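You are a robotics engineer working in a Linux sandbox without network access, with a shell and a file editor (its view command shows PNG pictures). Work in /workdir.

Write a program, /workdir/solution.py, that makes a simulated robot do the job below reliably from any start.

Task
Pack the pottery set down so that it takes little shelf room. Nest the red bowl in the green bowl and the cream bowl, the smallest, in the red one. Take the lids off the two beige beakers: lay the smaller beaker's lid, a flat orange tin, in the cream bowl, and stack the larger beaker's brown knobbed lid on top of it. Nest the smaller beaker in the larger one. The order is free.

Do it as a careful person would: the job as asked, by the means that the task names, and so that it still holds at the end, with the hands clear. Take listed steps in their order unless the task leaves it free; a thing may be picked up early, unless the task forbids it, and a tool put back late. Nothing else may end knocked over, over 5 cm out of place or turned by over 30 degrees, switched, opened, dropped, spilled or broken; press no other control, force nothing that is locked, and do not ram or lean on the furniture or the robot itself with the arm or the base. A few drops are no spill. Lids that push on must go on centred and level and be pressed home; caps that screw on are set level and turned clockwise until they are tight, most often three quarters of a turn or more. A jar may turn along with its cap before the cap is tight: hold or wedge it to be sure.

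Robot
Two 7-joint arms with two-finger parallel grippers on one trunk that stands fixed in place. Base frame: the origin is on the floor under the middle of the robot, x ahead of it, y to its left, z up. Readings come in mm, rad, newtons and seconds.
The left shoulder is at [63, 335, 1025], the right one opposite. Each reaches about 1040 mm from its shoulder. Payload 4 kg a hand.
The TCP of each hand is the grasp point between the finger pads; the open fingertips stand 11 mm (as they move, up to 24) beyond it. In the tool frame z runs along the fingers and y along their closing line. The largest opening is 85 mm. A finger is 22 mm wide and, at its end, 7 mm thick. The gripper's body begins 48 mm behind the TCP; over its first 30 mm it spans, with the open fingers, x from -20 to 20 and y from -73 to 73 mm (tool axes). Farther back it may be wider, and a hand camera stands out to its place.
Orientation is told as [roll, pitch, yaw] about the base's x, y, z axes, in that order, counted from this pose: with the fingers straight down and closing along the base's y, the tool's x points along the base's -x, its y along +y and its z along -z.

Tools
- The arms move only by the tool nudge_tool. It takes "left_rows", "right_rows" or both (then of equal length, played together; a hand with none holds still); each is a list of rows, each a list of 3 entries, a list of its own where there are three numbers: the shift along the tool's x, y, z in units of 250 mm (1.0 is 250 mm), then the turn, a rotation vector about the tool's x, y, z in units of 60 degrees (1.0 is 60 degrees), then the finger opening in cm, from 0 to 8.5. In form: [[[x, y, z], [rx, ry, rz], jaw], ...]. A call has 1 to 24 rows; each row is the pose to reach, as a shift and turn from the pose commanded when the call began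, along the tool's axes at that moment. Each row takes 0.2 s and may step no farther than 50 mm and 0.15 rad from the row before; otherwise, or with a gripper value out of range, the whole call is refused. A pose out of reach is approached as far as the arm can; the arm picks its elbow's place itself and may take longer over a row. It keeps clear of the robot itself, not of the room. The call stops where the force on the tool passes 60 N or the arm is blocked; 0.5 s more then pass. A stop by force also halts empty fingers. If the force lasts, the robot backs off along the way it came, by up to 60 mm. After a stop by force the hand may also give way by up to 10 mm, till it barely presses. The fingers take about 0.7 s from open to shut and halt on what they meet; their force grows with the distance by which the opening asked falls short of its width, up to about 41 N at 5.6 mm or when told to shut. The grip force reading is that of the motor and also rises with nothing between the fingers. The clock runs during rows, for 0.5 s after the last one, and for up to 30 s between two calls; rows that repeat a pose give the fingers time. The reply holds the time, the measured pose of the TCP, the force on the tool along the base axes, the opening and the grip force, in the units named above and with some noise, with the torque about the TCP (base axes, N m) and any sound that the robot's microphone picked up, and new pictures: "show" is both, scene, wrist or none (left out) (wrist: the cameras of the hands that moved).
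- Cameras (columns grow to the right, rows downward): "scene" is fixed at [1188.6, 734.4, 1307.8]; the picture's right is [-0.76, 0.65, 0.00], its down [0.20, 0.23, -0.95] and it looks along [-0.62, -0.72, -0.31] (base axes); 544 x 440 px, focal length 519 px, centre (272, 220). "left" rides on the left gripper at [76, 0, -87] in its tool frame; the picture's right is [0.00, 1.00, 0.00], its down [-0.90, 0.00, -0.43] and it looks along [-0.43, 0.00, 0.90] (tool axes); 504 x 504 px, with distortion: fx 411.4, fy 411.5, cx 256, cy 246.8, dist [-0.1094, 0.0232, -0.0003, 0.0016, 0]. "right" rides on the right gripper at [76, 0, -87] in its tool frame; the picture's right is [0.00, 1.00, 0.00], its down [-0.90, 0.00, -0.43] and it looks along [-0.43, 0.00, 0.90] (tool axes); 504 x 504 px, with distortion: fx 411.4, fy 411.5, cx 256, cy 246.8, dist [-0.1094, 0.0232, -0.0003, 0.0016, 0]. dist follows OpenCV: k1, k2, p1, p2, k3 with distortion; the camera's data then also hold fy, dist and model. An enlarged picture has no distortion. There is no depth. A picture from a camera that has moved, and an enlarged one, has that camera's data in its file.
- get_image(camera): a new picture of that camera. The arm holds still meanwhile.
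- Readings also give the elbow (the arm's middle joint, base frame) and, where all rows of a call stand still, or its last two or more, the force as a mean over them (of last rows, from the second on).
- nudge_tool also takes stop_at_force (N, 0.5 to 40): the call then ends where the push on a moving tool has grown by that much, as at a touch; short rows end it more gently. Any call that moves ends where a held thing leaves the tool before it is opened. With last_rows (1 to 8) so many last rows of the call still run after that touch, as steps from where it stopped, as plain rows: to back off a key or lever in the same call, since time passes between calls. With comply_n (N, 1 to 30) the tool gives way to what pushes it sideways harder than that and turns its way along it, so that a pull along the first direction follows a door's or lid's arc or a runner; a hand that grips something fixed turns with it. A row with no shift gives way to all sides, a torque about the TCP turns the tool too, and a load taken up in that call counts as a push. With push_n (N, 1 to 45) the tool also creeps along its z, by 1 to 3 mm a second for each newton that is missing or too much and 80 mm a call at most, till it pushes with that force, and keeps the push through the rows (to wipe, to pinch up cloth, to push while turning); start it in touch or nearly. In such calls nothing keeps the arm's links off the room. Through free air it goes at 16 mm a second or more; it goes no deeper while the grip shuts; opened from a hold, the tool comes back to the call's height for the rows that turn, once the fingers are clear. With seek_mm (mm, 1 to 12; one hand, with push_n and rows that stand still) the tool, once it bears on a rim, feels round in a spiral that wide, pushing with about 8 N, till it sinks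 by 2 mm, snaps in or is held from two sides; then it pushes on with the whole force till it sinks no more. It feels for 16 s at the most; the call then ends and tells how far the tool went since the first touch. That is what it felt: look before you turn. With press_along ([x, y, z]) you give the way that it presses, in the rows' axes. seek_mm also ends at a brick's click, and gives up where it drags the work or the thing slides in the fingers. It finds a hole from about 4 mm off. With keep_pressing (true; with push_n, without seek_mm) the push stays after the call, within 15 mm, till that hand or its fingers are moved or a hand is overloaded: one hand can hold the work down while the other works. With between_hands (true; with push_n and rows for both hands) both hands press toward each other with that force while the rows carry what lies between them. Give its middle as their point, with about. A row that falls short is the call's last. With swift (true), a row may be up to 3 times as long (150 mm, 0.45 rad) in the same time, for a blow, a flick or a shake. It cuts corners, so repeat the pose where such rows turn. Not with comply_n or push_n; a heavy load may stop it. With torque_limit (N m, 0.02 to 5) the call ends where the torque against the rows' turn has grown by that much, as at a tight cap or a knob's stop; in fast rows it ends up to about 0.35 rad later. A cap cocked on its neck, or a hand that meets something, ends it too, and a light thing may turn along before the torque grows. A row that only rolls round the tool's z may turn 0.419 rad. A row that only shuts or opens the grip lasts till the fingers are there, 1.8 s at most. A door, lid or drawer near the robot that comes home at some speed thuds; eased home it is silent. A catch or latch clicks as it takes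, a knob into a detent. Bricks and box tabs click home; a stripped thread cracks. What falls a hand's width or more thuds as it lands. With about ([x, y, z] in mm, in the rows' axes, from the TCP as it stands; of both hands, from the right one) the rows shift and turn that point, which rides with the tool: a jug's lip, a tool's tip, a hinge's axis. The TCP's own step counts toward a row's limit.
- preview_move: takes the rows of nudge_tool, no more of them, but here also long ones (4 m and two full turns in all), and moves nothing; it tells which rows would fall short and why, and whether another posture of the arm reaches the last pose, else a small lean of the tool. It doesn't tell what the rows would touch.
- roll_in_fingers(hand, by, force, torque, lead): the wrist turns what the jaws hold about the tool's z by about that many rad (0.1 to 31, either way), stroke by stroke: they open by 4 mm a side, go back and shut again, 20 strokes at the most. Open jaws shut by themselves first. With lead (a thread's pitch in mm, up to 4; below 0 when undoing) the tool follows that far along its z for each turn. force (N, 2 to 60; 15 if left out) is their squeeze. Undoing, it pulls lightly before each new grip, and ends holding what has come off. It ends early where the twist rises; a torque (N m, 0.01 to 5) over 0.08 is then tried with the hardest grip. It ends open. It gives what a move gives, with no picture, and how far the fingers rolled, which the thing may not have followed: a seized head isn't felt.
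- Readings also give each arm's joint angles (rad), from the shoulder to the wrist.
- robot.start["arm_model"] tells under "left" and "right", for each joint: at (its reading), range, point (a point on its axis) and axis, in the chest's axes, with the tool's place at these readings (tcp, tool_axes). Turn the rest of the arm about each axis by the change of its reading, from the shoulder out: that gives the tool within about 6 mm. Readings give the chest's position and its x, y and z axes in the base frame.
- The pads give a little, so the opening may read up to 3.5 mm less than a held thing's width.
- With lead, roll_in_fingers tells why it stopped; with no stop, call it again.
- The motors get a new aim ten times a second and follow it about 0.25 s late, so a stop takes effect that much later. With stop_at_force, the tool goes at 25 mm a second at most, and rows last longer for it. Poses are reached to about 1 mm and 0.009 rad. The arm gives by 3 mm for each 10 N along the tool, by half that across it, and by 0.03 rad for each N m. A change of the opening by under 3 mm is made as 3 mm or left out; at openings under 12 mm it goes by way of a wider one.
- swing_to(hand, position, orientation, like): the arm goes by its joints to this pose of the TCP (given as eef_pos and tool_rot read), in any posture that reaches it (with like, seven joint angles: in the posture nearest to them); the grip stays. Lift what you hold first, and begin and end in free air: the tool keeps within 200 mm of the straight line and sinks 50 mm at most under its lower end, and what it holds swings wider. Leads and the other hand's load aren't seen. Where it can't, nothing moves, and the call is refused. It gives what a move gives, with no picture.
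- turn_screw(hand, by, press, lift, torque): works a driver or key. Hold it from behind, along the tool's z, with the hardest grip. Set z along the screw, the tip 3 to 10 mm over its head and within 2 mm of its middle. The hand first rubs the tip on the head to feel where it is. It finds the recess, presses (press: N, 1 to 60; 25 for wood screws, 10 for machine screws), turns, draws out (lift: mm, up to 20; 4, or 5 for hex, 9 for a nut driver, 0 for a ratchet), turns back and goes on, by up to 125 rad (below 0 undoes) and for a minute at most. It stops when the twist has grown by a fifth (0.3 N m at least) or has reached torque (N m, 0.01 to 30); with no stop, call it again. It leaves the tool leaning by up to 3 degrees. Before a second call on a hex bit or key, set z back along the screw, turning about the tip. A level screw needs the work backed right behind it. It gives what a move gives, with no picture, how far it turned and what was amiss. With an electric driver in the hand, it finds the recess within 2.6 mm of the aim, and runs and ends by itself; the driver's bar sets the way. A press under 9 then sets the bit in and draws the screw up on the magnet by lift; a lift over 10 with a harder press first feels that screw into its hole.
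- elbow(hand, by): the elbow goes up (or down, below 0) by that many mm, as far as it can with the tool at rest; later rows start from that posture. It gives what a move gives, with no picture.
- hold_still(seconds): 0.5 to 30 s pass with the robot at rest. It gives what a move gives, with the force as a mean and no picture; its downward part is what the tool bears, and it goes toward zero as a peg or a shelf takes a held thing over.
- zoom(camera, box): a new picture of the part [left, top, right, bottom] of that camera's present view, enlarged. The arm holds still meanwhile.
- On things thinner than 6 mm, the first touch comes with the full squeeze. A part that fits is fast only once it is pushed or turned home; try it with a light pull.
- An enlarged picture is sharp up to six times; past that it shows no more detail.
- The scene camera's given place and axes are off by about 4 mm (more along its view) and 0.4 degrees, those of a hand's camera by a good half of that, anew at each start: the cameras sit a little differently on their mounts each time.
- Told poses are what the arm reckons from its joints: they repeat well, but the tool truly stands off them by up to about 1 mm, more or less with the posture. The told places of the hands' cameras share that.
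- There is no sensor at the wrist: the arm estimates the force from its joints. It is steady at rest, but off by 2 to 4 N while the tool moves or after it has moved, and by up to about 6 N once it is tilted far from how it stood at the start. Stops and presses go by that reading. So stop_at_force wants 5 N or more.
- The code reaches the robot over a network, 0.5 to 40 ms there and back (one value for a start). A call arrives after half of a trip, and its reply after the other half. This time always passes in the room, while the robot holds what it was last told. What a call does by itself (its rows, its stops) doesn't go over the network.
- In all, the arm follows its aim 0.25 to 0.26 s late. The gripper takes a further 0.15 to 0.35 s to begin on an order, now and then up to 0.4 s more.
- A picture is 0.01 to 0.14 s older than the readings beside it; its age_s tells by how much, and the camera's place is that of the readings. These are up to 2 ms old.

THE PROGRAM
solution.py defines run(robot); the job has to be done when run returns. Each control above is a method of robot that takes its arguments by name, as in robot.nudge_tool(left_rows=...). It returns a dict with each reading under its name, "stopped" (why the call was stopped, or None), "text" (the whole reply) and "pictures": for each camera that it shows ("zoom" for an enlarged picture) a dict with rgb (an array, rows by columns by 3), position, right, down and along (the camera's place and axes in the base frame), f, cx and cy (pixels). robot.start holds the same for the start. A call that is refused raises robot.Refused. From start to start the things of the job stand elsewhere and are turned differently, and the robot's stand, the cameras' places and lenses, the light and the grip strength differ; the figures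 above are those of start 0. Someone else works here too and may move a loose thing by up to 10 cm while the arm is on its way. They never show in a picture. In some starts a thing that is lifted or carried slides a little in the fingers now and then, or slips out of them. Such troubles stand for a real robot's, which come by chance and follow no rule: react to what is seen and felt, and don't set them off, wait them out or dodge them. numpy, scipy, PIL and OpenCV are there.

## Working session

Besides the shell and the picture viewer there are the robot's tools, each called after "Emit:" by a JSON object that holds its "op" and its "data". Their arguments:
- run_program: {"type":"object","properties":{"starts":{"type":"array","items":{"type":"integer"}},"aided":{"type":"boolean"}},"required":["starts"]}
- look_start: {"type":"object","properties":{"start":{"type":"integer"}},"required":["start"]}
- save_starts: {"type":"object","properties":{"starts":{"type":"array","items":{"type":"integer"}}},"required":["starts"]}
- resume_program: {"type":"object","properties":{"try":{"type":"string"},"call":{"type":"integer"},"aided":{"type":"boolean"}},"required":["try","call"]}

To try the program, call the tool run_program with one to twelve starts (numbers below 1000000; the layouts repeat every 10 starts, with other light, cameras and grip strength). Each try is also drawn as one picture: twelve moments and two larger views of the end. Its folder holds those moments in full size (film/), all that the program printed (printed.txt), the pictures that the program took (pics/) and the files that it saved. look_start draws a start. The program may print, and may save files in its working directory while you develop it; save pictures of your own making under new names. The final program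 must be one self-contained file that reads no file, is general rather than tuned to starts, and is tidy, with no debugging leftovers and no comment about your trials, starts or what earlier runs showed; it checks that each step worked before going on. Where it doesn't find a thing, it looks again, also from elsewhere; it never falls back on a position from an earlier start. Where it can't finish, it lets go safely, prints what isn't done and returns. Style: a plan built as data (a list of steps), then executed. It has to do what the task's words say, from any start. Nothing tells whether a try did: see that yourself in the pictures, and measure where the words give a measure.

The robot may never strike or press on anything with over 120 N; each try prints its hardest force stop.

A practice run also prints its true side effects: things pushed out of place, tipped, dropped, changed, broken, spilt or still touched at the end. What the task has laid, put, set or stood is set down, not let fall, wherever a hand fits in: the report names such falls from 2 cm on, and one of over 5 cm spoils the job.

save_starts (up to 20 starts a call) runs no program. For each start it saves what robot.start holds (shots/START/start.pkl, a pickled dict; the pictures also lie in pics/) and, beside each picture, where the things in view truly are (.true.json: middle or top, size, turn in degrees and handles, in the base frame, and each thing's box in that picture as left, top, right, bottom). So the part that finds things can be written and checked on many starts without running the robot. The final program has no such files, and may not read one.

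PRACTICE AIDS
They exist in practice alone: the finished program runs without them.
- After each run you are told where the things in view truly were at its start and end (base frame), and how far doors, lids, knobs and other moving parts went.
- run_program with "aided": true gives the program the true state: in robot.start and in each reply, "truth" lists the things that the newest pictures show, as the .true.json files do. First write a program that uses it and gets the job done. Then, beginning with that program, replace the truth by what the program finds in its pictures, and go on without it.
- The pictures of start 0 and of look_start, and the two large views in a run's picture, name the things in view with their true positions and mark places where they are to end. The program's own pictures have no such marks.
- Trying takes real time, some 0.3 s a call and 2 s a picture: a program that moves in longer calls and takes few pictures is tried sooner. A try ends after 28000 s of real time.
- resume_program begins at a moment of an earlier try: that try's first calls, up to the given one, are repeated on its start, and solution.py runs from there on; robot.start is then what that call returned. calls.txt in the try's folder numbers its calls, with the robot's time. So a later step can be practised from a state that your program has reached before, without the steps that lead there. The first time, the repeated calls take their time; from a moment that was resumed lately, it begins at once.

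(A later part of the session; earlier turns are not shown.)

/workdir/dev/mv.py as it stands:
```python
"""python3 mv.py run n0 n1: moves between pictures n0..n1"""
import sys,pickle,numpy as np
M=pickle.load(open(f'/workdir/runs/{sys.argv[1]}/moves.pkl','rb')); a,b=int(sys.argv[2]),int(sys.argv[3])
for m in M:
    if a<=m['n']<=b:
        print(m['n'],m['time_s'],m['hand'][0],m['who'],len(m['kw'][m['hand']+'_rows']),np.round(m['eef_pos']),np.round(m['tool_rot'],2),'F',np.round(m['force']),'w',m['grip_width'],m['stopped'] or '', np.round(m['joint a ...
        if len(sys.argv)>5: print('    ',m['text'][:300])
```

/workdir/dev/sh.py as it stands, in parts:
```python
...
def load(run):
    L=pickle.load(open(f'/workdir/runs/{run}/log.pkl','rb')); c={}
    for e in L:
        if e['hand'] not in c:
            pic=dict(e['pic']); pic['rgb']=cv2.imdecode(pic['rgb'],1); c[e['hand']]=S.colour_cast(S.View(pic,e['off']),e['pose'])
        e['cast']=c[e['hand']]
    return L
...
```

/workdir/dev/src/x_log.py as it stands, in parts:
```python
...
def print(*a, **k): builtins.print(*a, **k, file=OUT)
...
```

View /workdir/runs/023_start76/film.png

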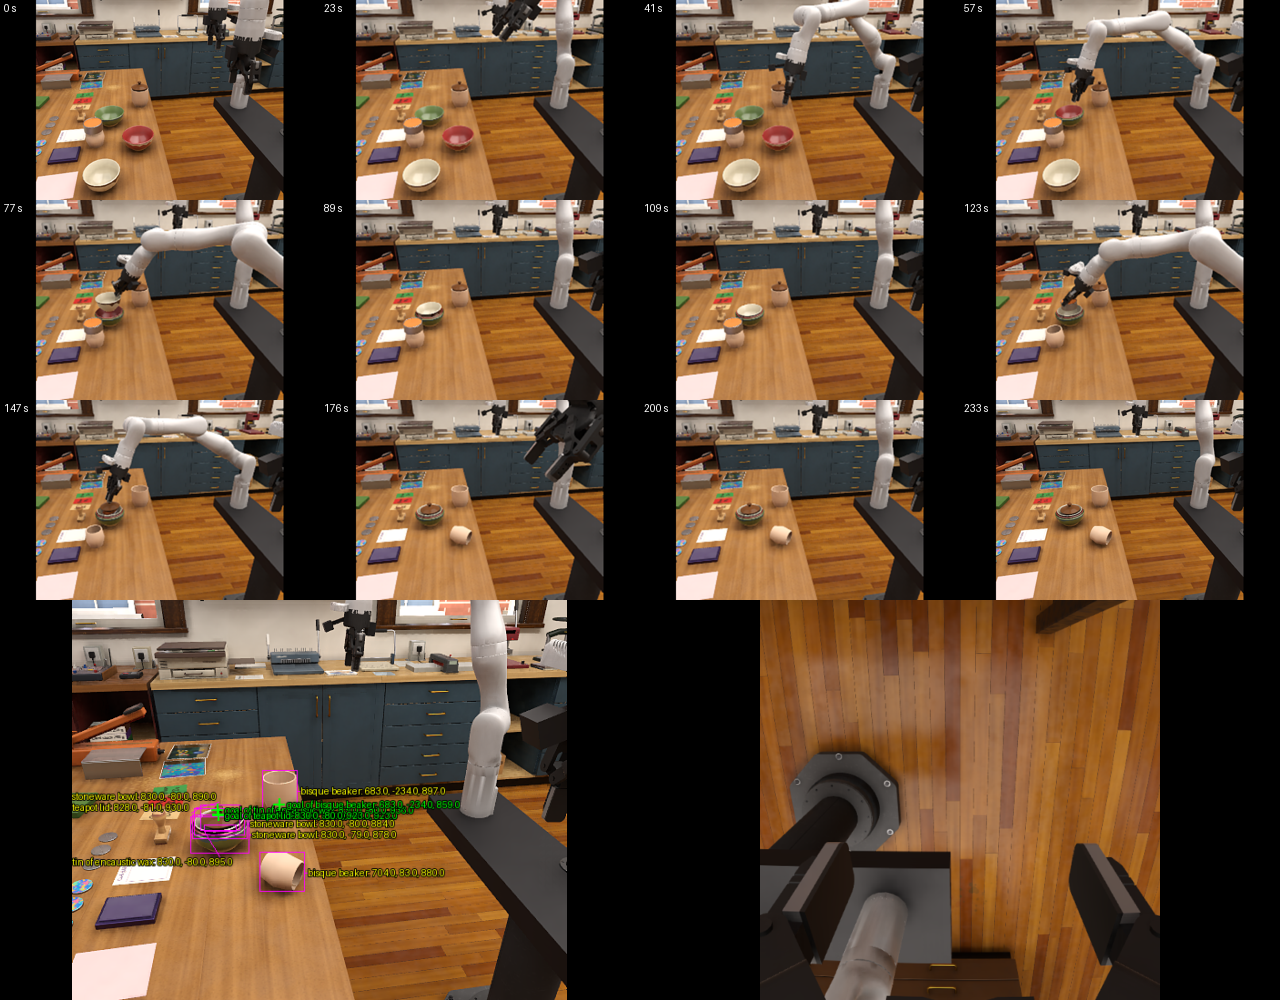

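```bash
cd /workdir/dev; python3 mv.py 023_start76 41 47 q q | cut -c1-330; python3 sh.py 023_start76 43 44 45 46 47 48; python3 mv.py 023_start91 33 42 | cut -c1-220
```

```text
41 151.1 r set_jaw<let_go<release<put 3 [823. -81. 968.] [ 0.    0.43 -2.83] F [-1. -3.  1.] w 33.6  [ 0.26  1.04 -0.28  0.51  0.27  1.18 -0.08]
     time_s: 151.1
left_eef_pos: [442.6, 485.4, 1179.9]
left_tool_rot: [0.0, 0.087, 3.138]
left_force: [1.1, 0.2, 0.5]
left_mean force: [1.1, 0.19, 0.5]
left_wrist_torque: [-0.01, 0.0, -0.16]
left_grip_width: 84.9
left_grasp_force: 0.1
left_joint angles: [-0.323, 0.183, 0.12, 1.229, -0.059, 1.651, 0.436]
41 152.3 r follow<shift<release<put 3 [818. -82. 986.] [ 0.    0.43 -2.83] F [ 0. -3.  1.] w 33.6  [ 0.26  1.02 -0.28  0.49  0.27  1.22 -0.08]
     time_s: 152.3
left_eef_pos: [442.7, 485.4, 1179.9]
left_tool_rot: [0.0, 0.087, 3.138]
left_force: [1.2, 0.2, 0.5]
left_wrist_torque: [-0.01, 0.01, -0.16]
left_grip_width: 84.9
left_grasp_force: 0.1
left_joint angles: [-0.323, 0.183, 0.12, 1.229, -0.059, 1.651, 0.436]
left_elbow: [132.0, 360.0, 1438.
41 153.6 r follow<shift<release<put 4 [ 790.  -91. 1070.] [ 0.01  0.42 -2.83] F [-0. -2.  1.] w 84.9  [ 0.26  0.93 -0.27  0.41  0.26  1.39 -0.06]
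     time_s: 153.6
left_eef_pos: [442.6, 485.4, 1179.9]
left_tool_rot: [0.0, 0.087, 3.138]
left_force: [0.9, -0.2, -0.1]
left_wrist_torque: [0.06, -0.05, -0.12]
left_grip_width: 84.9
left_grasp_force: 0.1
left_joint angles: [-0.323, 0.183, 0.12, 1.229, -0.059, 1.651, 0.436]
left_elbow: [132.0, 360.0, 143
42 157.3 r follow<park<travel<take 15 [ 443. -485. 1180.] [-0.    0.09 -3.14] F [ 1. -1.  0.] w 84.9  [-0.54  0.19 -0.16  1.22 -0.01  1.65  0.39]
     time_s: 157.3
left_eef_pos: [442.6, 485.5, 1180.1]
left_tool_rot: [0.0, 0.087, 3.138]
left_force: [0.7, -0.1, 0.5]
left_mean force: [0.65, -0.05, 0.47]
left_wrist_torque: [0.01, -0.04, -0.03]
left_grip_width: 84.9
left_grasp_force: 0.0
left_joint angles: [-0.325, 0.183, 0.12, 1.229, -0.059, 1.653, 0
42 161.0 l follow<travel<take<take 16 [ 814.   94. 1020.] [-0.    0.61  2.83] F [0. 0. 0.] w 80.0  [ 0.28  0.8  -0.04  0.91  0.04  0.82 -0.01]
     time_s: 161.0
left_eef_pos: [813.8, 93.6, 1020.1]
left_tool_rot: [-0.002, 0.611, 2.831]
left_force: [0.2, 0.5, 0.0]
left_mean force: [0.77, 0.26, -0.2]
left_wrist_torque: [-0.07, -0.07, -0.32]
left_grip_width: 80.0
left_grasp_force: 0.0
left_joint angles: [0.284, 0.799, -0.04, 0.913, 0.035, 0.819, -
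43 162.4 l follow<take<take<advance 4 [853.  82. 962.] [-0.    0.61  2.83] F [ 1.  1. -0.] w 80.0  [ 0.29  0.96 -0.04  0.78  0.03  0.8  -0.  ]
     time_s: 162.4
left_eef_pos: [852.7, 81.6, 962.5]
left_tool_rot: [-0.002, 0.611, 2.831]
left_force: [1.2, 1.4, -0.2]
left_mean force: [1.5, 0.93, -0.35]
left_wrist_torque: [-0.12, -0.02, -0.26]
left_grip_width: 80.0
left_grasp_force: 0.1
left_joint angles: [0.288, 0.956, -0.035, 0.782, 0.033, 0.796, 
44 164.6 l follow<take<take<advance 5 [875.  74. 930.] [-0.    0.61  2.83] F [ 1.  1. -0.] w 80.0  [ 0.29  1.06 -0.03  0.67  0.03  0.8  -0.  ]
     time_s: 164.6
left_eef_pos: [874.8, 74.2, 930.5]
left_tool_rot: [-0.002, 0.611, 2.831]
left_force: [0.9, 1.3, -0.1]
left_wrist_torque: [-0.09, 0.0, -0.27]
left_grip_width: 80.0
left_grasp_force: 0.0
left_joint angles: [0.291, 1.056, -0.031, 0.67, 0.03, 0.805, -0.002]
left_elbow: [412.0, 230.0, 1231.
45 166.4 l set_jaw<take<take<advance 3 [875.  74. 930.] [-0.    0.61  2.83] F [1. 2. 0.] w 55.2  [ 0.29  1.06 -0.03  0.67  0.03  0.8  -0.  ]
     time_s: 166.4
left_eef_pos: [874.8, 74.4, 929.5]
left_tool_rot: [-0.003, 0.611, 2.831]
left_force: [0.8, 1.8, 0.0]
left_mean force: [0.92, 1.66, 0.07]
left_wrist_torque: [-0.15, 0.03, -0.29]
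left_grip_width: 55.2
left_grasp_force: 24.5
left_joint angles: [0.293, 1.056, -0.03, 0.672, 0.031, 0.805, -0
45 167.3 l follow<shift<take<take 2 [875.  74. 943.] [-0.    0.61  2.83] F [ 0.  1. -2.] w 55.2  [ 0.29  1.05 -0.03  0.64  0.03  0.84 -0.  ]
     time_s: 167.3
left_eef_pos: [875.1, 74.5, 943.3]
left_tool_rot: [-0.002, 0.609, 2.831]
left_force: [0.5, 0.7, -2.1]
left_wrist_torque: [-0.05, -0.03, -0.23]
left_grip_width: 55.2
left_grasp_force: 24.5
left_joint angles: [0.293, 1.051, -0.031, 0.637, 0.03, 0.845, -0.002]
left_elbow: [411.0, 229.9, 1
46 169.7 l follow<travel<bring<put 14 [715. -22. 964.] [-0.    0.61  2.56] F [0. 1. 1.] w 6.4 stopped in row 8 (left hand): the held thing left the tool; the commanded pose is now the measured one [ 0.39  0.73 -0.14  1.25  0.05  0.56  0.08]
     time_s: 169.7
left_eef_pos: [715.0, -22.4, 964.2]
left_tool_rot: [-0.003, 0.614, 2.559]
left_force: [0.4, 0.9, 0.6]
left_wrist_torque: [-0.1, 0.08, -0.25]
left_grip_width: 6.4
left_grasp_force: 1.8
left_joint angles: [0.393, 0.728, -0.138, 1.253, 0.054, 0.555, 0.079]
left_elbow: [320.0, 228.1, 1339.
46 171.4 l set_jaw<let_go<free_hands<start_afresh 3 [715. -23. 964.] [-0.    0.61  2.56] F [0. 1. 0.] w 16.1  [ 0.39  0.73 -0.14  1.25  0.05  0.56  0.08]
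     time_s: 171.4
left_eef_pos: [714.7, -22.7, 964.1]
left_tool_rot: [-0.003, 0.613, 2.558]
left_force: [0.0, 0.7, 0.3]
left_mean force: [-0.03, 0.75, 0.3]
left_wrist_torque: [-0.09, 0.01, -0.24]
left_grip_width: 16.1
left_grasp_force: 0.0
left_joint angles: [0.394, 0.728, -0.138, 1.253, 0.054, 0.555, 0
46 172.7 l follow<shift<free_hands<start_afresh 4 [ 700.  -13. 1014.] [-0.    0.61  2.56] F [1. 0. 0.] w 16.1  [ 0.38  0.64 -0.15  1.24  0.05  0.65  0.08]
     time_s: 172.7
left_eef_pos: [700.0, -12.8, 1013.9]
left_tool_rot: [-0.003, 0.614, 2.558]
left_force: [0.9, 0.3, 0.0]
left_wrist_torque: [0.15, 0.06, -0.36]
left_grip_width: 16.1
left_grasp_force: 0.0
left_joint angles: [0.382, 0.642, -0.147, 1.244, 0.047, 0.648, 0.08]
left_elbow: [295.1, 240.9, 1361
46 176.3 l follow<travel<survey<start_afresh 15 [ 581.  455. 1280.] [-0.    0.63  3.14] F [ 1.  1. -0.] w 85.1  [-0.32  0.14  0.05  1.15 -0.22  1.26  0.37]
     time_s: 176.3
left_eef_pos: [581.0, 454.7, 1279.6]
left_tool_rot: [-0.003, 0.628, 3.14]
left_force: [0.6, 0.7, -0.4]
left_mean force: [0.57, 1.17, 0.02]
left_wrist_torque: [-0.05, -0.07, -0.39]
left_grip_width: 85.1
left_grasp_force: 0.0
left_joint angles: [-0.318, 0.14, 0.047, 1.147, -0.225, 1.265,
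47 178.6 l follow<travel<survey<start_afresh 9 [ 581.  165. 1280.] [ 0.    0.63 -3.14] F [1. 1. 0.] w 85.1  [ 0.29  0.19 -0.21  1.09  0.33  1.31 -0.48]
     time_s: 178.6
left_eef_pos: [581.2, 165.2, 1280.5]
left_tool_rot: [0.005, 0.628, -3.138]
left_force: [0.6, 1.4, 0.3]
left_mean force: [0.76, 0.98, 0.59]
left_wrist_torque: [-0.08, 0.09, -0.35]
left_grip_width: 85.1
left_grasp_force: 0.1
left_joint angles: [0.291, 0.19, -0.213, 1.086, 0.328, 1.309, -
43 take [853.  82. 962.] {'red': [830, -80, 884], 'green': [830, -79, 878], 'cream': [830, -80, 890], 'tin': [830, -80, 895], 'lid': [828, -81, 930], 'small': [881, 73, 885], 'large': [683, -234, 897]}
44 take [875.  74. 930.] {'red': [830, -80, 884], 'green': [830, -79, 878], 'cream': [830, -80, 890], 'tin': [830, -80, 895], 'lid': [828, -81, 930], 'small': [881, 73, 885], 'large': [683, -234, 897]}
45 take [875.  74. 943.] {'red': [830, -80, 884], 'green': [830, -79, 878], 'cream': [830, -80, 890], 'tin': [830, -80, 895], 'lid': [828, -81, 930], 'small': [881, 73, 899], 'large': [683, -234, 897]}
46 survey [ 581.  455. 1280.] {'red': [830, -80, 884], 'green': [830, -79, 878], 'cream': [830, -80, 890], 'tin': [830, -80, 895], 'lid': [828, -81, 930], 'small': [704, 83, 880], 'large': [683, -234, 897]}
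47 survey [ 581.  165. 1280.] {'red': [830, -80, 884], 'green': [830, -79, 878], 'cream': [830, -80, 890], 'tin': [830, -80, 895], 'lid': [828, -81, 930], 'small': [704, 83, 880], 'large': [683, -234, 897]}
48 survey [ 584. -454. 1280.] {'red': [830, -80, 884], 'green': [830, -79, 878], 'cream': [830, -80, 890], 'tin': [830, -80, 895], 'lid': [828, -81, 930], 'small': [704, 83, 880], 'large': [683, -234, 897]}
33 125.0 r follow<travel<bring<put 4 [795. -69. 982.] [ 0.01  0.44 -2.78] F [ 1.  0. -0.] w 19.5  
34 126.0 r follow<lower<put<advance 1 [795. -69. 983.] [ 0.    0.43 -2.78] F [-0.  0.  0.] w 19.5  
34 127.5 r follow<lower<put<advance 5 [795. -69. 962.] [ 0.    0.43 -2.79] F [0. 0. 5.] w 19.5  
35 129.3 r set_jaw<let_go<release<put 3 [795. -69. 959.] [ 0.    0.43 -2.79] F [0. 0. 1.] w 33.3  
35 130.4 r follow<shift<release<put 3 [790. -70. 980.] [ 0.    0.43 -2.79] F [-1.  1.  1.] w 33.3  
35 131.8 r follow<shift<release<put 4 [ 760.  -81. 1063.] [ 0.    0.44 -2.79] F [1. 0. 2.] w 85.1  
36 133.7 r follow<travel<take<take 6 [ 783.   58. 1008.] [-0.    0.78 -2.65] F [-1. -0.  2.] w 80.5  
37 135.1 r follow<take<take<advance 4 [828.  84. 958.] [ 0.    0.78 -2.64] F [0. 0. 3.] w 80.5  
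38 137.4 r follow<take<take<advance 4 [852.  98. 931.] [ 0.    0.79 -2.64] F [-1.  1.  2.] w 80.5  
39 139.2 r set_jaw<take<take<advance 3 [852.  98. 931.] [ 0.    0.79 -2.64] F [0. 1. 2.] w 57.1  
39 140.3 r follow<shift<take<take 2 [852.  98. 944.] [ 0.    0.79 -2.64] F [-1.  1. -0.] w 57.1  
40 142.5 r follow<travel<bring<put 15 [722.  39. 994.] [ 0.    0.79 -3.04] F [1. 0. 2.] w 3.3 stopped in row 7 (right hand): the held thing left the tool; the commanded pose is now the measured one 
40 144.1 r set_jaw<let_go<free_hands<start_afresh 3 [722.  39. 994.] [-0.    0.79 -3.03] F [1. 0. 2.] w 12.9  
40 145.4 r follow<shift<free_hands<start_afresh 4 [ 701.   37. 1040.] [-0.    0.79 -3.03] F [ 1. -1.  2.] w 12.9  
40 149.3 r follow<park<travel<survey 17 [ 442. -484. 1181.] [0.   0.09 3.14] F [-1.  1.  1.] w 12.9  
40 151.3 l follow<travel<survey<start_afresh 7 [ 582.  455. 1280.] [-0.    0.63  3.14] F [ 1.  0. -2.] w 85.1  
41 153.6 l follow<travel<survey<start_afresh 9 [ 583.  164. 1282.] [ 0.01  0.63 -3.14] F [ 2. -0. -0.] w 85.1  
42 156.4 l follow<park<travel<survey 11 [ 442.  484. 1180.] [ 0.    0.09 -3.14] F [-0. -1. -1.] w 85.1  
42 158.3 r follow<travel<survey<start_afresh 7 [ 584. -454. 1280.] [-0.    0.63  3.14] F [0. 0. 1.] w 85.1  
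```

View /tmp/m.png

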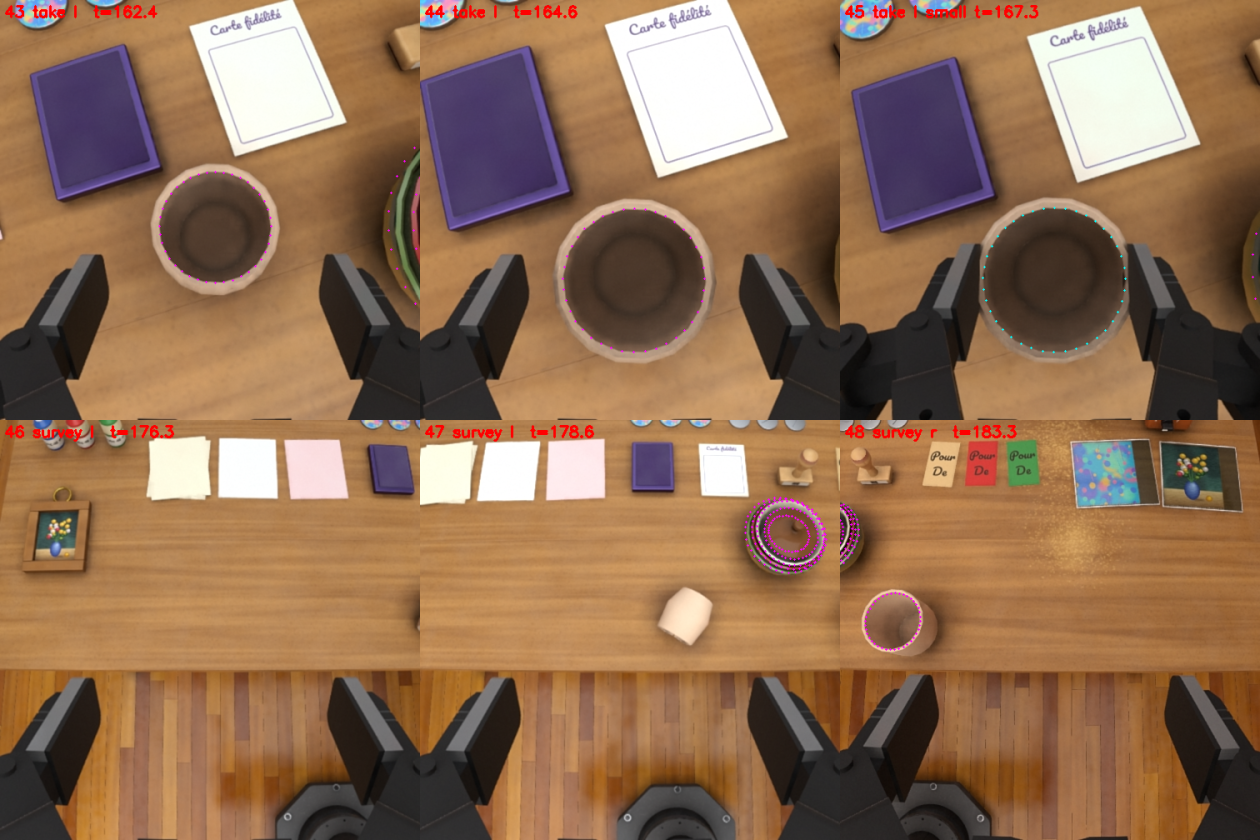

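```bash
cd /workdir/runs; ls -d 0* | sed 's/_start.*//' | sort | uniq -c | tr '\n' ' '; echo; grep -l "slipped" */printed.txt; cd ../dev; cat > d6.py <<'E'
import sys,pickle,glob,numpy as np,os
for f in sorted(glob.glob('/workdir/runs/*/moves.pkl')):
    M=pickle.load(open(f,'rb')); L=None
    for k,m in enumerate(M):
        if m['stopped'] and 'left the tool' in m['stopped']:
            L=L or pickle.load(open(f.replace('moves','log'),'rb'))
            e=L[m['n']-1]; h=e['holding']
            shut=[x for x in M[:k] if x['who'].startswith('set_jaw<take') or 'regrip' in x['who']][-1]
            nxt=[x['now'][h]['centre'] for x in L[m['n']:] if h in x['now']]
            print(f.split('/')[3],h,m['who'],'t since shut %.1f'%(m['time_s']-shut['time_s']),'from',np.round(shut['eef_pos']),'at',np.round(m['eef_pos']),'force',shut['grasp_force'],'rows',len(m['kw'][m['hand']+'_rows']),m['stopped'][:18],'->',np.round(nxt[0]) if nxt else None)
E
python3 d6.py
```

```text
      1 002       1 003       1 004       1 005       1 006       1 007       1 008       2 009       1 010       2 011       8 012       2 013       2 014       9 015       1 016      10 017      12 022      12 023 
012_start3/printed.txt
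012_start7/printed.txt
015_start3/printed.txt
015_start6/printed.txt
023_start76/printed.txt
023_start88/printed.txt
023_start91/printed.txt
023_start76 small follow<travel<bring<put t since shut 3.3 from [875.  74. 930.] at [715. -22. 964.] force 24.5 rows 14 stopped in row 8 ( -> [704.  83. 880.]
023_start88 cream follow<travel<bring<put t since shut 2.8 from [738. 260. 917.] at [710.  96. 942.] force 38.5 rows 13 stopped in row 7 ( -> [746. 195. 878.]
023_start91 small follow<travel<bring<put t since shut 3.3 from [852.  98. 931.] at [722.  39. 994.] force 35.4 rows 15 stopped in row 7 ( -> [781.  75. 885.]
```

Emit:
{"op": "run_program", "data": {"starts": [100,101,102,103,104,105,106,107,108,109,110,111], "aided": true}}

```text
start 100: the program ran to its end; ended at 246 s after 168 calls; force stops 0; side effects: none; picture: runs/024_start100/film.png
truly, at the start (base frame, mm): stoneware bowl middle [641.0, 11.0, 878.0], turned 156.0 degrees; stoneware bowl middle [809.0, -210.0, 878.0], turned -13.0 degrees; stoneware bowl middle [689.0, 364.0, 878.0], turned 147.0 degrees; tin of encaustic wax middle [846.0, -31.0, 935.0], turned 38.0 degrees; teapot lid middle [656.0, -272.0, 964.0], turned -64.0 degrees; bisque beaker middle [846.0, -31.0, 885.0], turned 38.0 degrees; bisque beaker middle [656.0, -272.0, 897.0], turned -64.0 degrees
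truly, at the end (base frame, mm): stoneware bowl middle [806.0, -209.0, 884.0], turned 131.0 degrees; stoneware bowl middle [806.0, -209.0, 878.0], turned -9.0 degrees; stoneware bowl middle [807.0, -209.0, 890.0], turned 88.0 degrees; tin of encaustic wax middle [807.0, -209.0, 895.0], turned 9.0 degrees; teapot lid middle [805.0, -208.0, 930.0], turned -61.0 degrees; bisque beaker middle [654.0, -271.0, 891.0], turned -8.0 degrees; bisque beaker middle [654.0, -271.0, 897.0], turned -65.0 degrees
red:r0 Looking again: the red bowl slipped out of the fingers.
red:r0  #16 peek share 0.19
cream:l45 Looking again: the cream bowl slipped out of the fingers.
cream:r0 tin:r35 lid:r20 small:r35 The set is packed.

start 101: the program ran to its end; ended at 179 s after 139 calls; force stops 0; side effects: none; picture: runs/024_start101/film.png
truly, at the start (base frame, mm): stoneware bowl middle [678.0, 171.0, 878.0], turned -109.0 degrees; stoneware bowl middle [799.0, -67.0, 878.0], turned 66.0 degrees; stoneware bowl middle [787.0, 482.0, 878.0], turned 137.0 degrees; tin of encaustic wax middle [861.0, 103.0, 935.0], turned -103.0 degrees; teapot lid middle [805.0, -236.0, 964.0], turned -94.0 degrees; bisque beaker middle [861.0, 103.0, 885.0], turned -103.0 degrees; bisque beaker middle [805.0, -236.0, 897.0], turned -94.0 degrees
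truly, at the end (base frame, mm): stoneware bowl middle [798.0, -68.0, 884.0], turned -108.0 degrees; stoneware bowl middle [798.0, -68.0, 878.0], turned 68.0 degrees; stoneware bowl middle [798.0, -68.0, 890.0], turned 73.0 degrees; tin of encaustic wax middle [798.0, -68.0, 895.0], turned -119.0 degrees; teapot lid middle [798.0, -66.0, 930.0], turned -83.0 degrees; bisque beaker middle [802.0, -236.0, 891.0], turned -98.0 degrees; bisque beaker middle [802.0, -236.0, 897.0], turned -94.0 degrees
red:r0  #11 check red -1,-1,7 done False
red:r0 cream:l25 tin:l35 lid:r25 small:r45 The set is packed.

start 102: the program ran to its end; ended at 540 s after 414 calls; force stops 0; side effects: bowl bar was pushed out of place; picture: runs/024_start102/film.png
truly, at the start (base frame, mm): stoneware bowl middle [656.0, 128.0, 878.0], turned 66.0 degrees; stoneware bowl middle [812.0, -158.0, 878.0], turned -6.0 degrees; stoneware bowl middle [625.0, 341.0, 878.0], turned 19.0 degrees; tin of encaustic wax middle [827.0, 78.0, 935.0], turned 121.0 degrees; teapot lid middle [798.0, -320.0, 964.0], turned -154.0 degrees; bisque beaker middle [827.0, 78.0, 885.0], turned 121.0 degrees; bisque beaker middle [798.0, -320.0, 897.0], turned -154.0 degrees
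truly, at the end (base frame, mm): stoneware bowl middle [786.0, -165.0, 884.0], turned 84.0 degrees; stoneware bowl middle [786.0, -165.0, 878.0], turned -92.0 degrees; stoneware bowl middle [625.0, 341.0, 878.0], turned 19.0 degrees; tin of encaustic wax middle [827.0, 78.0, 935.0], turned 121.0 degrees; teapot lid middle [798.0, -320.0, 964.0], turned -154.0 degrees; bisque beaker middle [827.0, 78.0, 885.0], turned 121.0 degrees; bisque beaker middle [798.0, -320.0, 897.0], turned -154.0 degrees
 #3 survey table 833.1291842079066 missing set() bad {'small': '12,-3,-17', 'tin': '12,-3,-17', 'large': '6,6,-17', 'lid': '6,6,-17'}
red:r0  #5 take red d 14,-58,-1 tilt 1 err -1,0,0
Looking again: the red bowl has moved.
 #9 survey table 833.1291842079066 missing set() bad {'small': '12,-3,-17', 'tin': '12,-3,-17', 'lid': '6,6,-17', 'large': '6,6,-17'}
red:r0  #17 check red 0,-1,5 done False
red:r0  #23 release red d -2,-1,14 tilt 1 err 0,1,1
 #23 check red 0,-1,14 done False
red:r0  #29 check red 0,-1,5 done False
red:r0  #35 check red -1,-1,13 done False
red:r5  #41 check red -1,0,5 done F ... -2,0,5 done False
Not done: put the red bowl in or on the green bowl; put the cream bowl in or on the red bowl; put the orange tin in or on the cream bowl; put the brown lid in or on the orange tin; put the smaller beaker in or on the larger beaker.

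start 103: the program ran to its end; ended at 233 s after 151 calls; force stops 0; side effects: bisque ware tipped; picture: runs/024_start103/film.png
truly, at the start (base frame, mm): stoneware bowl middle [649.0, 222.0, 878.0], turned 133.0 degrees; stoneware bowl middle [661.0, -18.0, 878.0], turned -126.0 degrees; stoneware bowl middle [714.0, 579.0, 878.0], turned 36.0 degrees; tin of encaustic wax middle [809.0, 31.0, 935.0], turned -158.0 degrees; teapot lid middle [764.0, -417.0, 964.0], turned 19.0 degrees; bisque beaker middle [809.0, 31.0, 885.0], turned -158.0 degrees; bisque beaker middle [764.0, -417.0, 897.0], turned 19.0 degrees
truly, at the end (base frame, mm): stoneware bowl middle [655.0, -21.0, 884.0], turned 103.0 degrees; stoneware bowl middle [655.0, -20.0, 878.0], turned -121.0 degrees; stoneware bowl middle [655.0, -20.0, 890.0], turned 10.0 degrees; teapot lid middle [657.0, -20.0, 930.0], turned 55.0 degrees; bisque beaker middle [708.0, -352.0, 880.0], turned 153.0 degrees; bisque beaker middle [765.0, -424.0, 897.0], turned 22.0 degrees
red:l0  #7 held red d 0,12,-2 tilt 1 err 3,5,-2 w 5.1
 #11 check red -1,0,10 done False
red:r0 cream:l0 tin:l30 lid:r15 small:r30 Looking again: the smaller beaker slipped out of the fingers.
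 #49 survey table 849.5172971776792 missing {'small'} bad {}
 #50 survey table 849.5172971776792 missing {'small'} bad {}
 #56 survey table 849.5172971776792 missing {'small'} bad {}
Not done: put the smaller beaker in or on the larger beaker.

start 104: the program ran to its end; ended at 194 s after 134 calls; force stops 0; side effects: none; picture: runs/024_start104/film.png
truly, at the start (base frame, mm): stoneware bowl middle [791.0, 299.0, 878.0], turned 8.0 degrees; stoneware bowl middle [736.0, -68.0, 878.0], turned -97.0 degrees; stoneware bowl middle [798.0, 518.0, 878.0], turned -52.0 degrees; tin of encaustic wax middle [884.0, -12.0, 935.0], turned 89.0 degrees; teapot lid middle [656.0, -439.0, 964.0], turned -71.0 degrees; bisque beaker middle [884.0, -12.0, 885.0], turned 89.0 degrees; bisque beaker middle [656.0, -439.0, 897.0], turned -71.0 degrees
truly, at the end (base frame, mm): stoneware bowl middle [736.0, -68.0, 884.0], turned -11.0 degrees; stoneware bowl middle [736.0, -68.0, 878.0], turned -96.0 degrees; stoneware bowl middle [736.0, -69.0, 890.0], turned -102.0 degrees; tin of encaustic wax middle [736.0, -69.0, 895.0], turned 89.0 degrees; teapot lid middle [738.0, -68.0, 930.0], turned -40.0 degrees; bisque beaker middle [653.0, -438.0, 891.0], turned 54.0 degrees; bisque beaker middle [654.0, -438.0, 897.0], turned -70.0 degrees
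red:l0  #5 take red d -5,-79,0 tilt 0 err 1,14,1
Looking again: the red bowl has moved.
red:l0 cream:l0 tin:r40 lid:r15 small:r40 The set is packed.

start 105: the program ran to its end; ended at 205 s after 143 calls; force stops 0; side effects: none; picture: runs/024_start105/film.png
truly, at the start (base frame, mm): stoneware bowl middle [777.0, 125.0, 878.0], turned -15.0 degrees; stoneware bowl middle [797.0, -77.0, 878.0], turned 18.0 degrees; stoneware bowl middle [724.0, 441.0, 878.0], turned 61.0 degrees; tin of encaustic wax middle [950.0, 20.0, 935.0], turned -90.0 degrees; teapot lid middle [727.0, -297.0, 964.0], turned 163.0 degrees; bisque beaker middle [950.0, 20.0, 885.0], turned -90.0 degrees; bisque beaker middle [727.0, -297.0, 897.0], turned 163.0 degrees
truly, at the end (base frame, mm): stoneware bowl middle [794.0, -76.0, 884.0], turned -24.0 degrees; stoneware bowl middle [794.0, -76.0, 878.0], turned 20.0 degrees; stoneware bowl middle [794.0, -76.0, 890.0], turned -24.0 degrees; tin of encaustic wax middle [794.0, -76.0, 895.0], turned -103.0 degrees; teapot lid middle [795.0, -76.0, 930.0], turned 178.0 degrees; bisque beaker middle [726.0, -294.0, 892.0], turned -88.0 degrees; bisque beaker middle [725.0, -293.0, 897.0], turned 162.0 degrees
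red:r20 cream:l30  #19 check cream 1,0,10 done False
cream:r0 tin:l55 lid:r20 small:l50 The set is packed.

start 106: the program ran to its end; ended at 206 s after 147 calls; force stops 0; side effects: none; picture: runs/024_start106/film.png
truly, at the start (base frame, mm): stoneware bowl middle [715.0, 110.0, 878.0], turned 2.0 degrees; stoneware bowl middle [832.0, -76.0, 878.0], turned 81.0 degrees; stoneware bowl middle [836.0, 282.0, 878.0], turned -179.0 degrees; tin of encaustic wax middle [881.0, 73.0, 935.0], turned 100.0 degrees; teapot lid middle [683.0, -234.0, 964.0], turned -4.0 degrees; bisque beaker middle [881.0, 73.0, 885.0], turned 100.0 degrees; bisque beaker middle [683.0, -234.0, 897.0], turned -4.0 degrees
truly, at the end (base frame, mm): stoneware bowl middle [831.0, -79.0, 884.0], turned -7.0 degrees; stoneware bowl middle [831.0, -79.0, 878.0], turned 82.0 degrees; stoneware bowl middle [831.0, -79.0, 890.0], turned 125.0 degrees; tin of encaustic wax middle [831.0, -79.0, 895.0], turned 91.0 degrees; teapot lid middle [832.0, -79.0, 930.0], turned 5.0 degrees; bisque beaker middle [683.0, -232.0, 892.0], turned 57.0 degrees; bisque beaker middle [683.0, -232.0, 897.0], turned -4.0 degrees
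red:r15 cream:l35  #19 check cream 2,0,7 done False
cream:r20 tin:l40 lid:r30 small:l35 The set is packed.

start 107: the program ran to its end; ended at 167 s after 123 calls; force stops 0; side effects: none; picture: runs/024_start107/film.png
truly, at the start (base frame, mm): stoneware bowl middle [785.0, 176.0, 878.0], turned 132.0 degrees; stoneware bowl middle [694.0, -32.0, 878.0], turned 159.0 degrees; stoneware bowl middle [805.0, 525.0, 878.0], turned 69.0 degrees; tin of encaustic wax middle [895.0, -20.0, 935.0], turned 19.0 degrees; teapot lid middle [678.0, -212.0, 964.0], turned -91.0 degrees; bisque beaker middle [895.0, -20.0, 885.0], turned 19.0 degrees; bisque beaker middle [678.0, -212.0, 897.0], turned -91.0 degrees
truly, at the end (base frame, mm): stoneware bowl middle [693.0, -32.0, 884.0], turned 118.0 degrees; stoneware bowl middle [693.0, -32.0, 878.0], turned 160.0 degrees; stoneware bowl middle [693.0, -32.0, 890.0], turned 31.0 degrees; tin of encaustic wax middle [693.0, -32.0, 895.0], turned 13.0 degrees; teapot lid middle [695.0, -31.0, 931.0], turned -77.0 degrees; bisque beaker middle [676.0, -214.0, 892.0], turned 29.0 degrees; bisque beaker middle [676.0, -213.0, 897.0], turned -93.0 degrees
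red:l0 cream:l0 tin:l45 lid:r10 small:r40 The set is packed.

start 108: the program ran to its end; ended at 183 s after 137 calls; force stops 0; side effects: none; picture: runs/024_start108/film.png
truly, at the start (base frame, mm): stoneware bowl middle [701.0, 50.0, 878.0], turned -2.0 degrees; stoneware bowl middle [827.0, -124.0, 878.0], turned -25.0 degrees; stoneware bowl middle [763.0, 309.0, 878.0], turned 166.0 degrees; tin of encaustic wax middle [883.0, 176.0, 935.0], turned 82.0 degrees; teapot lid middle [832.0, -299.0, 964.0], turned 75.0 degrees; bisque beaker middle [883.0, 176.0, 885.0], turned 82.0 degrees; bisque beaker middle [832.0, -299.0, 897.0], turned 75.0 degrees
truly, at the end (base frame, mm): stoneware bowl middle [823.0, -124.0, 884.0], turned -13.0 degrees; stoneware bowl middle [823.0, -124.0, 878.0], turned -15.0 degrees; stoneware bowl middle [823.0, -124.0, 890.0], turned 120.0 degrees; tin of encaustic wax middle [823.0, -124.0, 895.0], turned 63.0 degrees; teapot lid middle [823.0, -124.0, 930.0], turned 87.0 degrees; bisque beaker middle [831.0, -298.0, 891.0], turned 64.0 degrees; bisque beaker middle [830.0, -298.0, 897.0], turned 75.0 degrees
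red:r0 cream:l40  #19 check cream 1,0,6 done False
cream:r15 tin:l45 lid:r25 small:r55 The set is packed.

start 109: the program ran to its end; ended at 201 s after 155 calls; force stops 0; side effects: none; picture: runs/024_start109/film.png
truly, at the start (base frame, mm): stoneware bowl middle [653.0, 132.0, 878.0], turned 26.0 degrees; stoneware bowl middle [765.0, -187.0, 878.0], turned 78.0 degrees; stoneware bowl middle [776.0, 336.0, 878.0], turned -122.0 degrees; tin of encaustic wax middle [850.0, -29.0, 935.0], turned 89.0 degrees; teapot lid middle [820.0, -371.0, 964.0], turned -140.0 degrees; bisque beaker middle [850.0, -29.0, 885.0], turned 89.0 degrees; bisque beaker middle [820.0, -371.0, 897.0], turned -140.0 degrees
truly, at the end (base frame, mm): stoneware bowl middle [761.0, -187.0, 884.0], turned 30.0 degrees; stoneware bowl middle [762.0, -187.0, 878.0], turned 74.0 degrees; stoneware bowl middle [762.0, -187.0, 890.0], turned -147.0 degrees; tin of encaustic wax middle [762.0, -187.0, 896.0], turned 82.0 degrees; teapot lid middle [761.0, -187.0, 931.0], turned -124.0 degrees; bisque beaker middle [819.0, -368.0, 892.0], turned 83.0 degrees; bisque beaker middle [819.0, -368.0, 897.0], turned -144.0 degrees
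red:r0  #11 check red 0,0,9 done False
red:r0  #17 check red 1,3,12 done False
red:r0 cream:l35 tin:r35 lid:r20 small:r35 The set is packed.

start 110: the program ran to its end; ended at 1057 s after 491 calls; force stops 0; side effects: bowl bar tipped; picture: runs/024_start110/film.png
truly, at the start (base frame, mm): stoneware bowl middle [641.0, 11.0, 878.0], turned 156.0 degrees; stoneware bowl middle [809.0, -210.0, 878.0], turned -13.0 degrees; stoneware bowl middle [689.0, 364.0, 878.0], turned 147.0 degrees; tin of encaustic wax middle [846.0, -31.0, 935.0], turned 38.0 degrees; teapot lid middle [656.0, -272.0, 964.0], turned -64.0 degrees; bisque beaker middle [846.0, -31.0, 885.0], turned 38.0 degrees; bisque beaker middle [656.0, -272.0, 897.0], turned -64.0 degrees
truly, at the end (base frame, mm): stoneware bowl middle [804.0, -215.0, 884.0], turned 74.0 degrees; stoneware bowl middle [804.0, -215.0, 878.0], turned -20.0 degrees; stoneware bowl middle [707.0, -163.0, 889.0], turned -45.0 degrees; tin of encaustic wax middle [846.0, -31.0, 935.0], turned 38.0 degrees; teapot lid middle [656.0, -272.0, 964.0], turned -64.0 degrees; bisque beaker middle [846.0, -31.0, 885.0], turned 38.0 degrees; bisque beaker middle [656.0, -272.0, 897.0], turned -64.0 degrees
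red:r0  #11 check red 0,1,10 done False
red:r5 cream:l45 Looking again: the cream bowl slipped out of the fingers.
cream:r0 Looking again: the cream bowl slipped out of the fingers.
 #33 survey table 850.2915860632438 missing set() bad {'cream': '-18,-20,-3'}
cream:r5  #34 take cream NOT FOUND
Looking again: the cream bowl is not where it was.
 #38 survey table 850.2915860632438 missing {'cream'} bad {}
 #40 survey table 850.2915860632438 missing {'cream'} bad {}
 #46 survey table 850.2915860632438 missing set() bad {'cream': '-20,-1,-11'}
cream:r0  #47 take cream NOT FOUND
Looking again: the  ... OT FOUND
Looking again: the cream bowl is not where it was.
Not done: put the cream bowl in or on the red bowl; put the orange tin in or on the cream bowl; put the brown lid in or on the orange tin; put the smaller beaker in or on the larger beaker.

start 111: the program ran to its end; ended at 190 s after 141 calls; force stops 0; side effects: none; picture: runs/024_start111/film.png
truly, at the start (base frame, mm): stoneware bowl middle [678.0, 171.0, 878.0], turned -109.0 degrees; stoneware bowl middle [799.0, -67.0, 878.0], turned 66.0 degrees; stoneware bowl middle [787.0, 482.0, 878.0], turned 137.0 degrees; tin of encaustic wax middle [861.0, 103.0, 935.0], turned -103.0 degrees; teapot lid middle [805.0, -236.0, 964.0], turned -94.0 degrees; bisque beaker middle [861.0, 103.0, 885.0], turned -103.0 degrees; bisque beaker middle [805.0, -236.0, 897.0], turned -94.0 degrees
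truly, at the end (base frame, mm): stoneware bowl middle [797.0, -71.0, 884.0], turned -124.0 degrees; stoneware bowl middle [796.0, -71.0, 878.0], turned 59.0 degrees; stoneware bowl middle [796.0, -71.0, 890.0], turned 104.0 degrees; tin of encaustic wax middle [796.0, -71.0, 895.0], turned -112.0 degrees; teapot lid middle [796.0, -69.0, 930.0], turned -81.0 degrees; bisque beaker middle [802.0, -235.0, 891.0], turned -98.0 degrees; bisque beaker middle [802.0, -235.0, 897.0], turned -94.0 degrees
red:r0 cream:l25  #19 check cream 1,0,8 done False
cream:r0 tin:l30 lid:r25 small:r45 The set is packed.
```

```bash
cd /workdir/dev; python3 d6.py; python3 sh.py 024_start110 22 23 24 25 26 27 28 29 30 31 32 33 34 | cut -c1-200;  python3 mv.py 024_start110 21 30 | cut -c1-200
```

```text
023_start76 small follow<travel<bring<put t since shut 3.3 from [875.  74. 930.] at [715. -22. 964.] force 24.5 rows 14 stopped in row 8 ( -> [704.  83. 880.]
023_start88 cream follow<travel<bring<put t since shut 2.8 from [738. 260. 917.] at [710.  96. 942.] force 38.5 rows 13 stopped in row 7 ( -> [746. 195. 878.]
023_start91 small follow<travel<bring<put t since shut 3.3 from [852.  98. 931.] at [722.  39. 994.] force 35.4 rows 15 stopped in row 7 ( -> [781.  75. 885.]
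024_start100 red follow<travel<bring<put t since shut 4.0 from [589. -21. 917.] at [ 714. -152.  989.] force 32.5 rows 11 stopped in row 9 ( -> [ 718. -101.  878.]
024_start100 cream follow<travel<bring<put t since shut 5.5 from [663. 412. 915.] at [ 721. -102.  988.] force 36.5 rows 21 stopped in row 20  -> [ 716. -106.  878.]
024_start103 small follow<travel<bring<put t since shut 4.9 from [806.  29. 933.] at [ 747. -330. 1034.] force 28.5 rows 15 stopped in row 14  -> [ 708. -352.  880.]
024_start110 cream follow<travel<bring<put t since shut 5.4 from [665. 414. 915.] at [ 773. -108.  991.] force 32.5 rows 20 stopped in row 19  -> [753. -64. 878.]
024_start110 cream follow<travel<bring<put t since shut 3.2 from [701. -84. 918.] at [ 738. -138.  994.] force 33.3 rows 6 stopped in row 6 ( -> [ 707. -163.  889.]
22 survey [ 580.  455. 1281.] {'red': [804, -214, 884], 'green': [804, -214, 878], 'cream': [753, -64, 878], 'tin': [846, -31, 935], 'lid': [656, -272, 964], 'small': [846, -31, 885], 'large': [656, -
23 survey [ 580.  164. 1280.] {'red': [804, -214, 884], 'green': [804, -214, 878], 'cream': [753, -64, 878], 'tin': [846, -31, 935], 'lid': [656, -272, 964], 'small': [846, -31, 885], 'large': [656, -
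24 survey [ 579. -455. 1280.] {'red': [804, -214, 884], 'green': [804, -214, 878], 'cream': [753, -64, 878], 'tin': [846, -31, 935], 'lid': [656, -272, 964], 'small': [846, -31, 885], 'large': [656, -
25 survey [ 579. -165. 1279.] {'red': [804, -214, 884], 'green': [804, -214, 878], 'cream': [753, -64, 878], 'tin': [846, -31, 935], 'lid': [656, -272, 964], 'small': [846, -31, 885], 'large': [656, -
26 take [ 681.  -94. 1029.] {'red': [804, -214, 884], 'green': [804, -214, 878], 'cream': [753, -64, 878], 'tin': [846, -31, 935], 'lid': [656, -272, 964], 'small': [846, -31, 885], 'large': [656, -27
27 take [694. -87. 956.] {'red': [804, -214, 884], 'green': [804, -214, 878], 'cream': [753, -64, 878], 'tin': [846, -31, 935], 'lid': [656, -272, 964], 'small': [846, -31, 885], 'large': [656, -272, 
28 take [701. -84. 917.] {'red': [804, -214, 884], 'green': [804, -214, 878], 'cream': [753, -64, 878], 'tin': [846, -31, 935], 'lid': [656, -272, 964], 'small': [846, -31, 885], 'large': [656, -272, 
29 take [700. -83. 932.] {'red': [804, -214, 884], 'green': [804, -214, 878], 'cream': [750, -65, 891], 'tin': [846, -31, 935], 'lid': [656, -272, 964], 'small': [846, -31, 885], 'large': [656, -272, 
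30 survey [ 580.  455. 1280.] {'red': [804, -215, 884], 'green': [804, -215, 878], 'cream': [707, -163, 889], 'tin': [846, -31, 935], 'lid': [656, -272, 964], 'small': [846, -31, 885], 'large': [656, 
31 survey [ 582.  165. 1280.] {'red': [804, -215, 884], 'green': [804, -215, 878], 'cream': [707, -163, 889], 'tin': [846, -31, 935], 'lid': [656, -272, 964], 'small': [846, -31, 885], 'large': [656, 
32 survey [ 580. -455. 1280.] {'red': [804, -215, 884], 'green': [804, -215, 878], 'cream': [707, -163, 889], 'tin': [846, -31, 935], 'lid': [656, -272, 964], 'small': [846, -31, 885], 'large': [656, 
33 survey [ 580. -166. 1278.] {'red': [804, -215, 884], 'green': [804, -215, 878], 'cream': [707, -163, 889], 'tin': [846, -31, 935], 'lid': [656, -272, 964], 'small': [846, -31, 885], 'large': [656, 
34 take [679. -55. 990.] {'red': [804, -215, 884], 'green': [804, -215, 878], 'cream': [707, -163, 889], 'tin': [846, -31, 935], 'lid': [656, -272, 964], 'small': [846, -31, 885], 'large': [656, -272,
21 95.2 l set_jaw<take<take<advance 3 [665. 414. 915.] [ 0.29  0.77 -2.69] F [-0.  2.  2.] w 8.0  
21 96.2 l follow<shift<take<take 2 [664. 414. 929.] [ 0.3   0.76 -2.68] F [-0.  1. -1.] w 8.0  
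22 100.6 l follow<travel<bring<put 20 [ 773. -108.  991.] [0.26 0.77 2.54] F [-0.  2.  1.] w 0.0 stopped in row 19 (left hand): the held thing left the tool; the commanded pose is now the measured one
22 102.0 l follow<shift<free_hands<start_afresh 4 [ 760.  -90. 1037.] [0.26 0.77 2.54] F [-1.  0.  2.] w 0.0  
22 105.9 l follow<travel<survey<start_afresh 17 [ 580.  455. 1281.] [-0.    0.63  3.14] F [1. 0. 2.] w 85.2  
23 108.3 l follow<travel<survey<start_afresh 9 [ 580.  164. 1280.] [ 0.    0.63 -3.14] F [0. 1. 2.] w 85.2  
24 111.1 l follow<park<travel<survey 11 [ 441.  486. 1180.] [0.   0.09 3.14] F [ 0. -0.  1.] w 85.2  
24 113.1 r follow<travel<survey<start_afresh 7 [ 579. -455. 1280.] [-0.    0.63  3.14] F [-2. -1. -0.] w 85.2  
25 115.5 r follow<travel<survey<start_afresh 9 [ 579. -165. 1279.] [-0.    0.63  3.14] F [-2. -0. -1.] w 85.2  
26 124.9 r follow<travel<take<take 17 [ 681.  -94. 1029.] [-0.21  0.    1.94] F [-0.  0.  0.] w 31.6  
27 126.3 r follow<take<take<advance 4 [694. -87. 956.] [-0.22 -0.    1.95] F [-0. -1.  1.] w 31.6  
28 128.5 r follow<take<take<advance 5 [701. -84. 917.] [-0.22 -0.    1.94] F [-1. -1.  1.] w 31.6  
29 130.3 r set_jaw<take<take<advance 3 [701. -84. 918.] [-0.22 -0.    1.94] F [-0. -1.  2.] w 8.4  
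29 131.4 r follow<shift<take<take 2 [700. -83. 932.] [-0.21 -0.    1.94] F [-0. -1. -4.] w 8.4  
30 133.5 r follow<travel<bring<put 6 [ 738. -138.  994.] [-0.2   0.    1.76] F [-1.  0.  0.] w 0.0 stopped in row 6 (right hand): the held thing left the tool; the commanded pose is now the measured o
30 134.8 r follow<shift<free_hands<start_afresh 4 [ 732. -138. 1048.] [-0.2   0.    1.76] F [-0. -1.  1.] w 0.0  
30 138.4 r follow<park<travel<survey 15 [ 439. -486. 1181.] [0.   0.09 3.14] F [-0. -1.  0.] w 0.0  
30 140.3 l follow<travel<survey<start_afresh 7 [ 580.  455. 1280.] [-0.    0.63  3.14] F [-1.  0.  1.] w 85.2  
```

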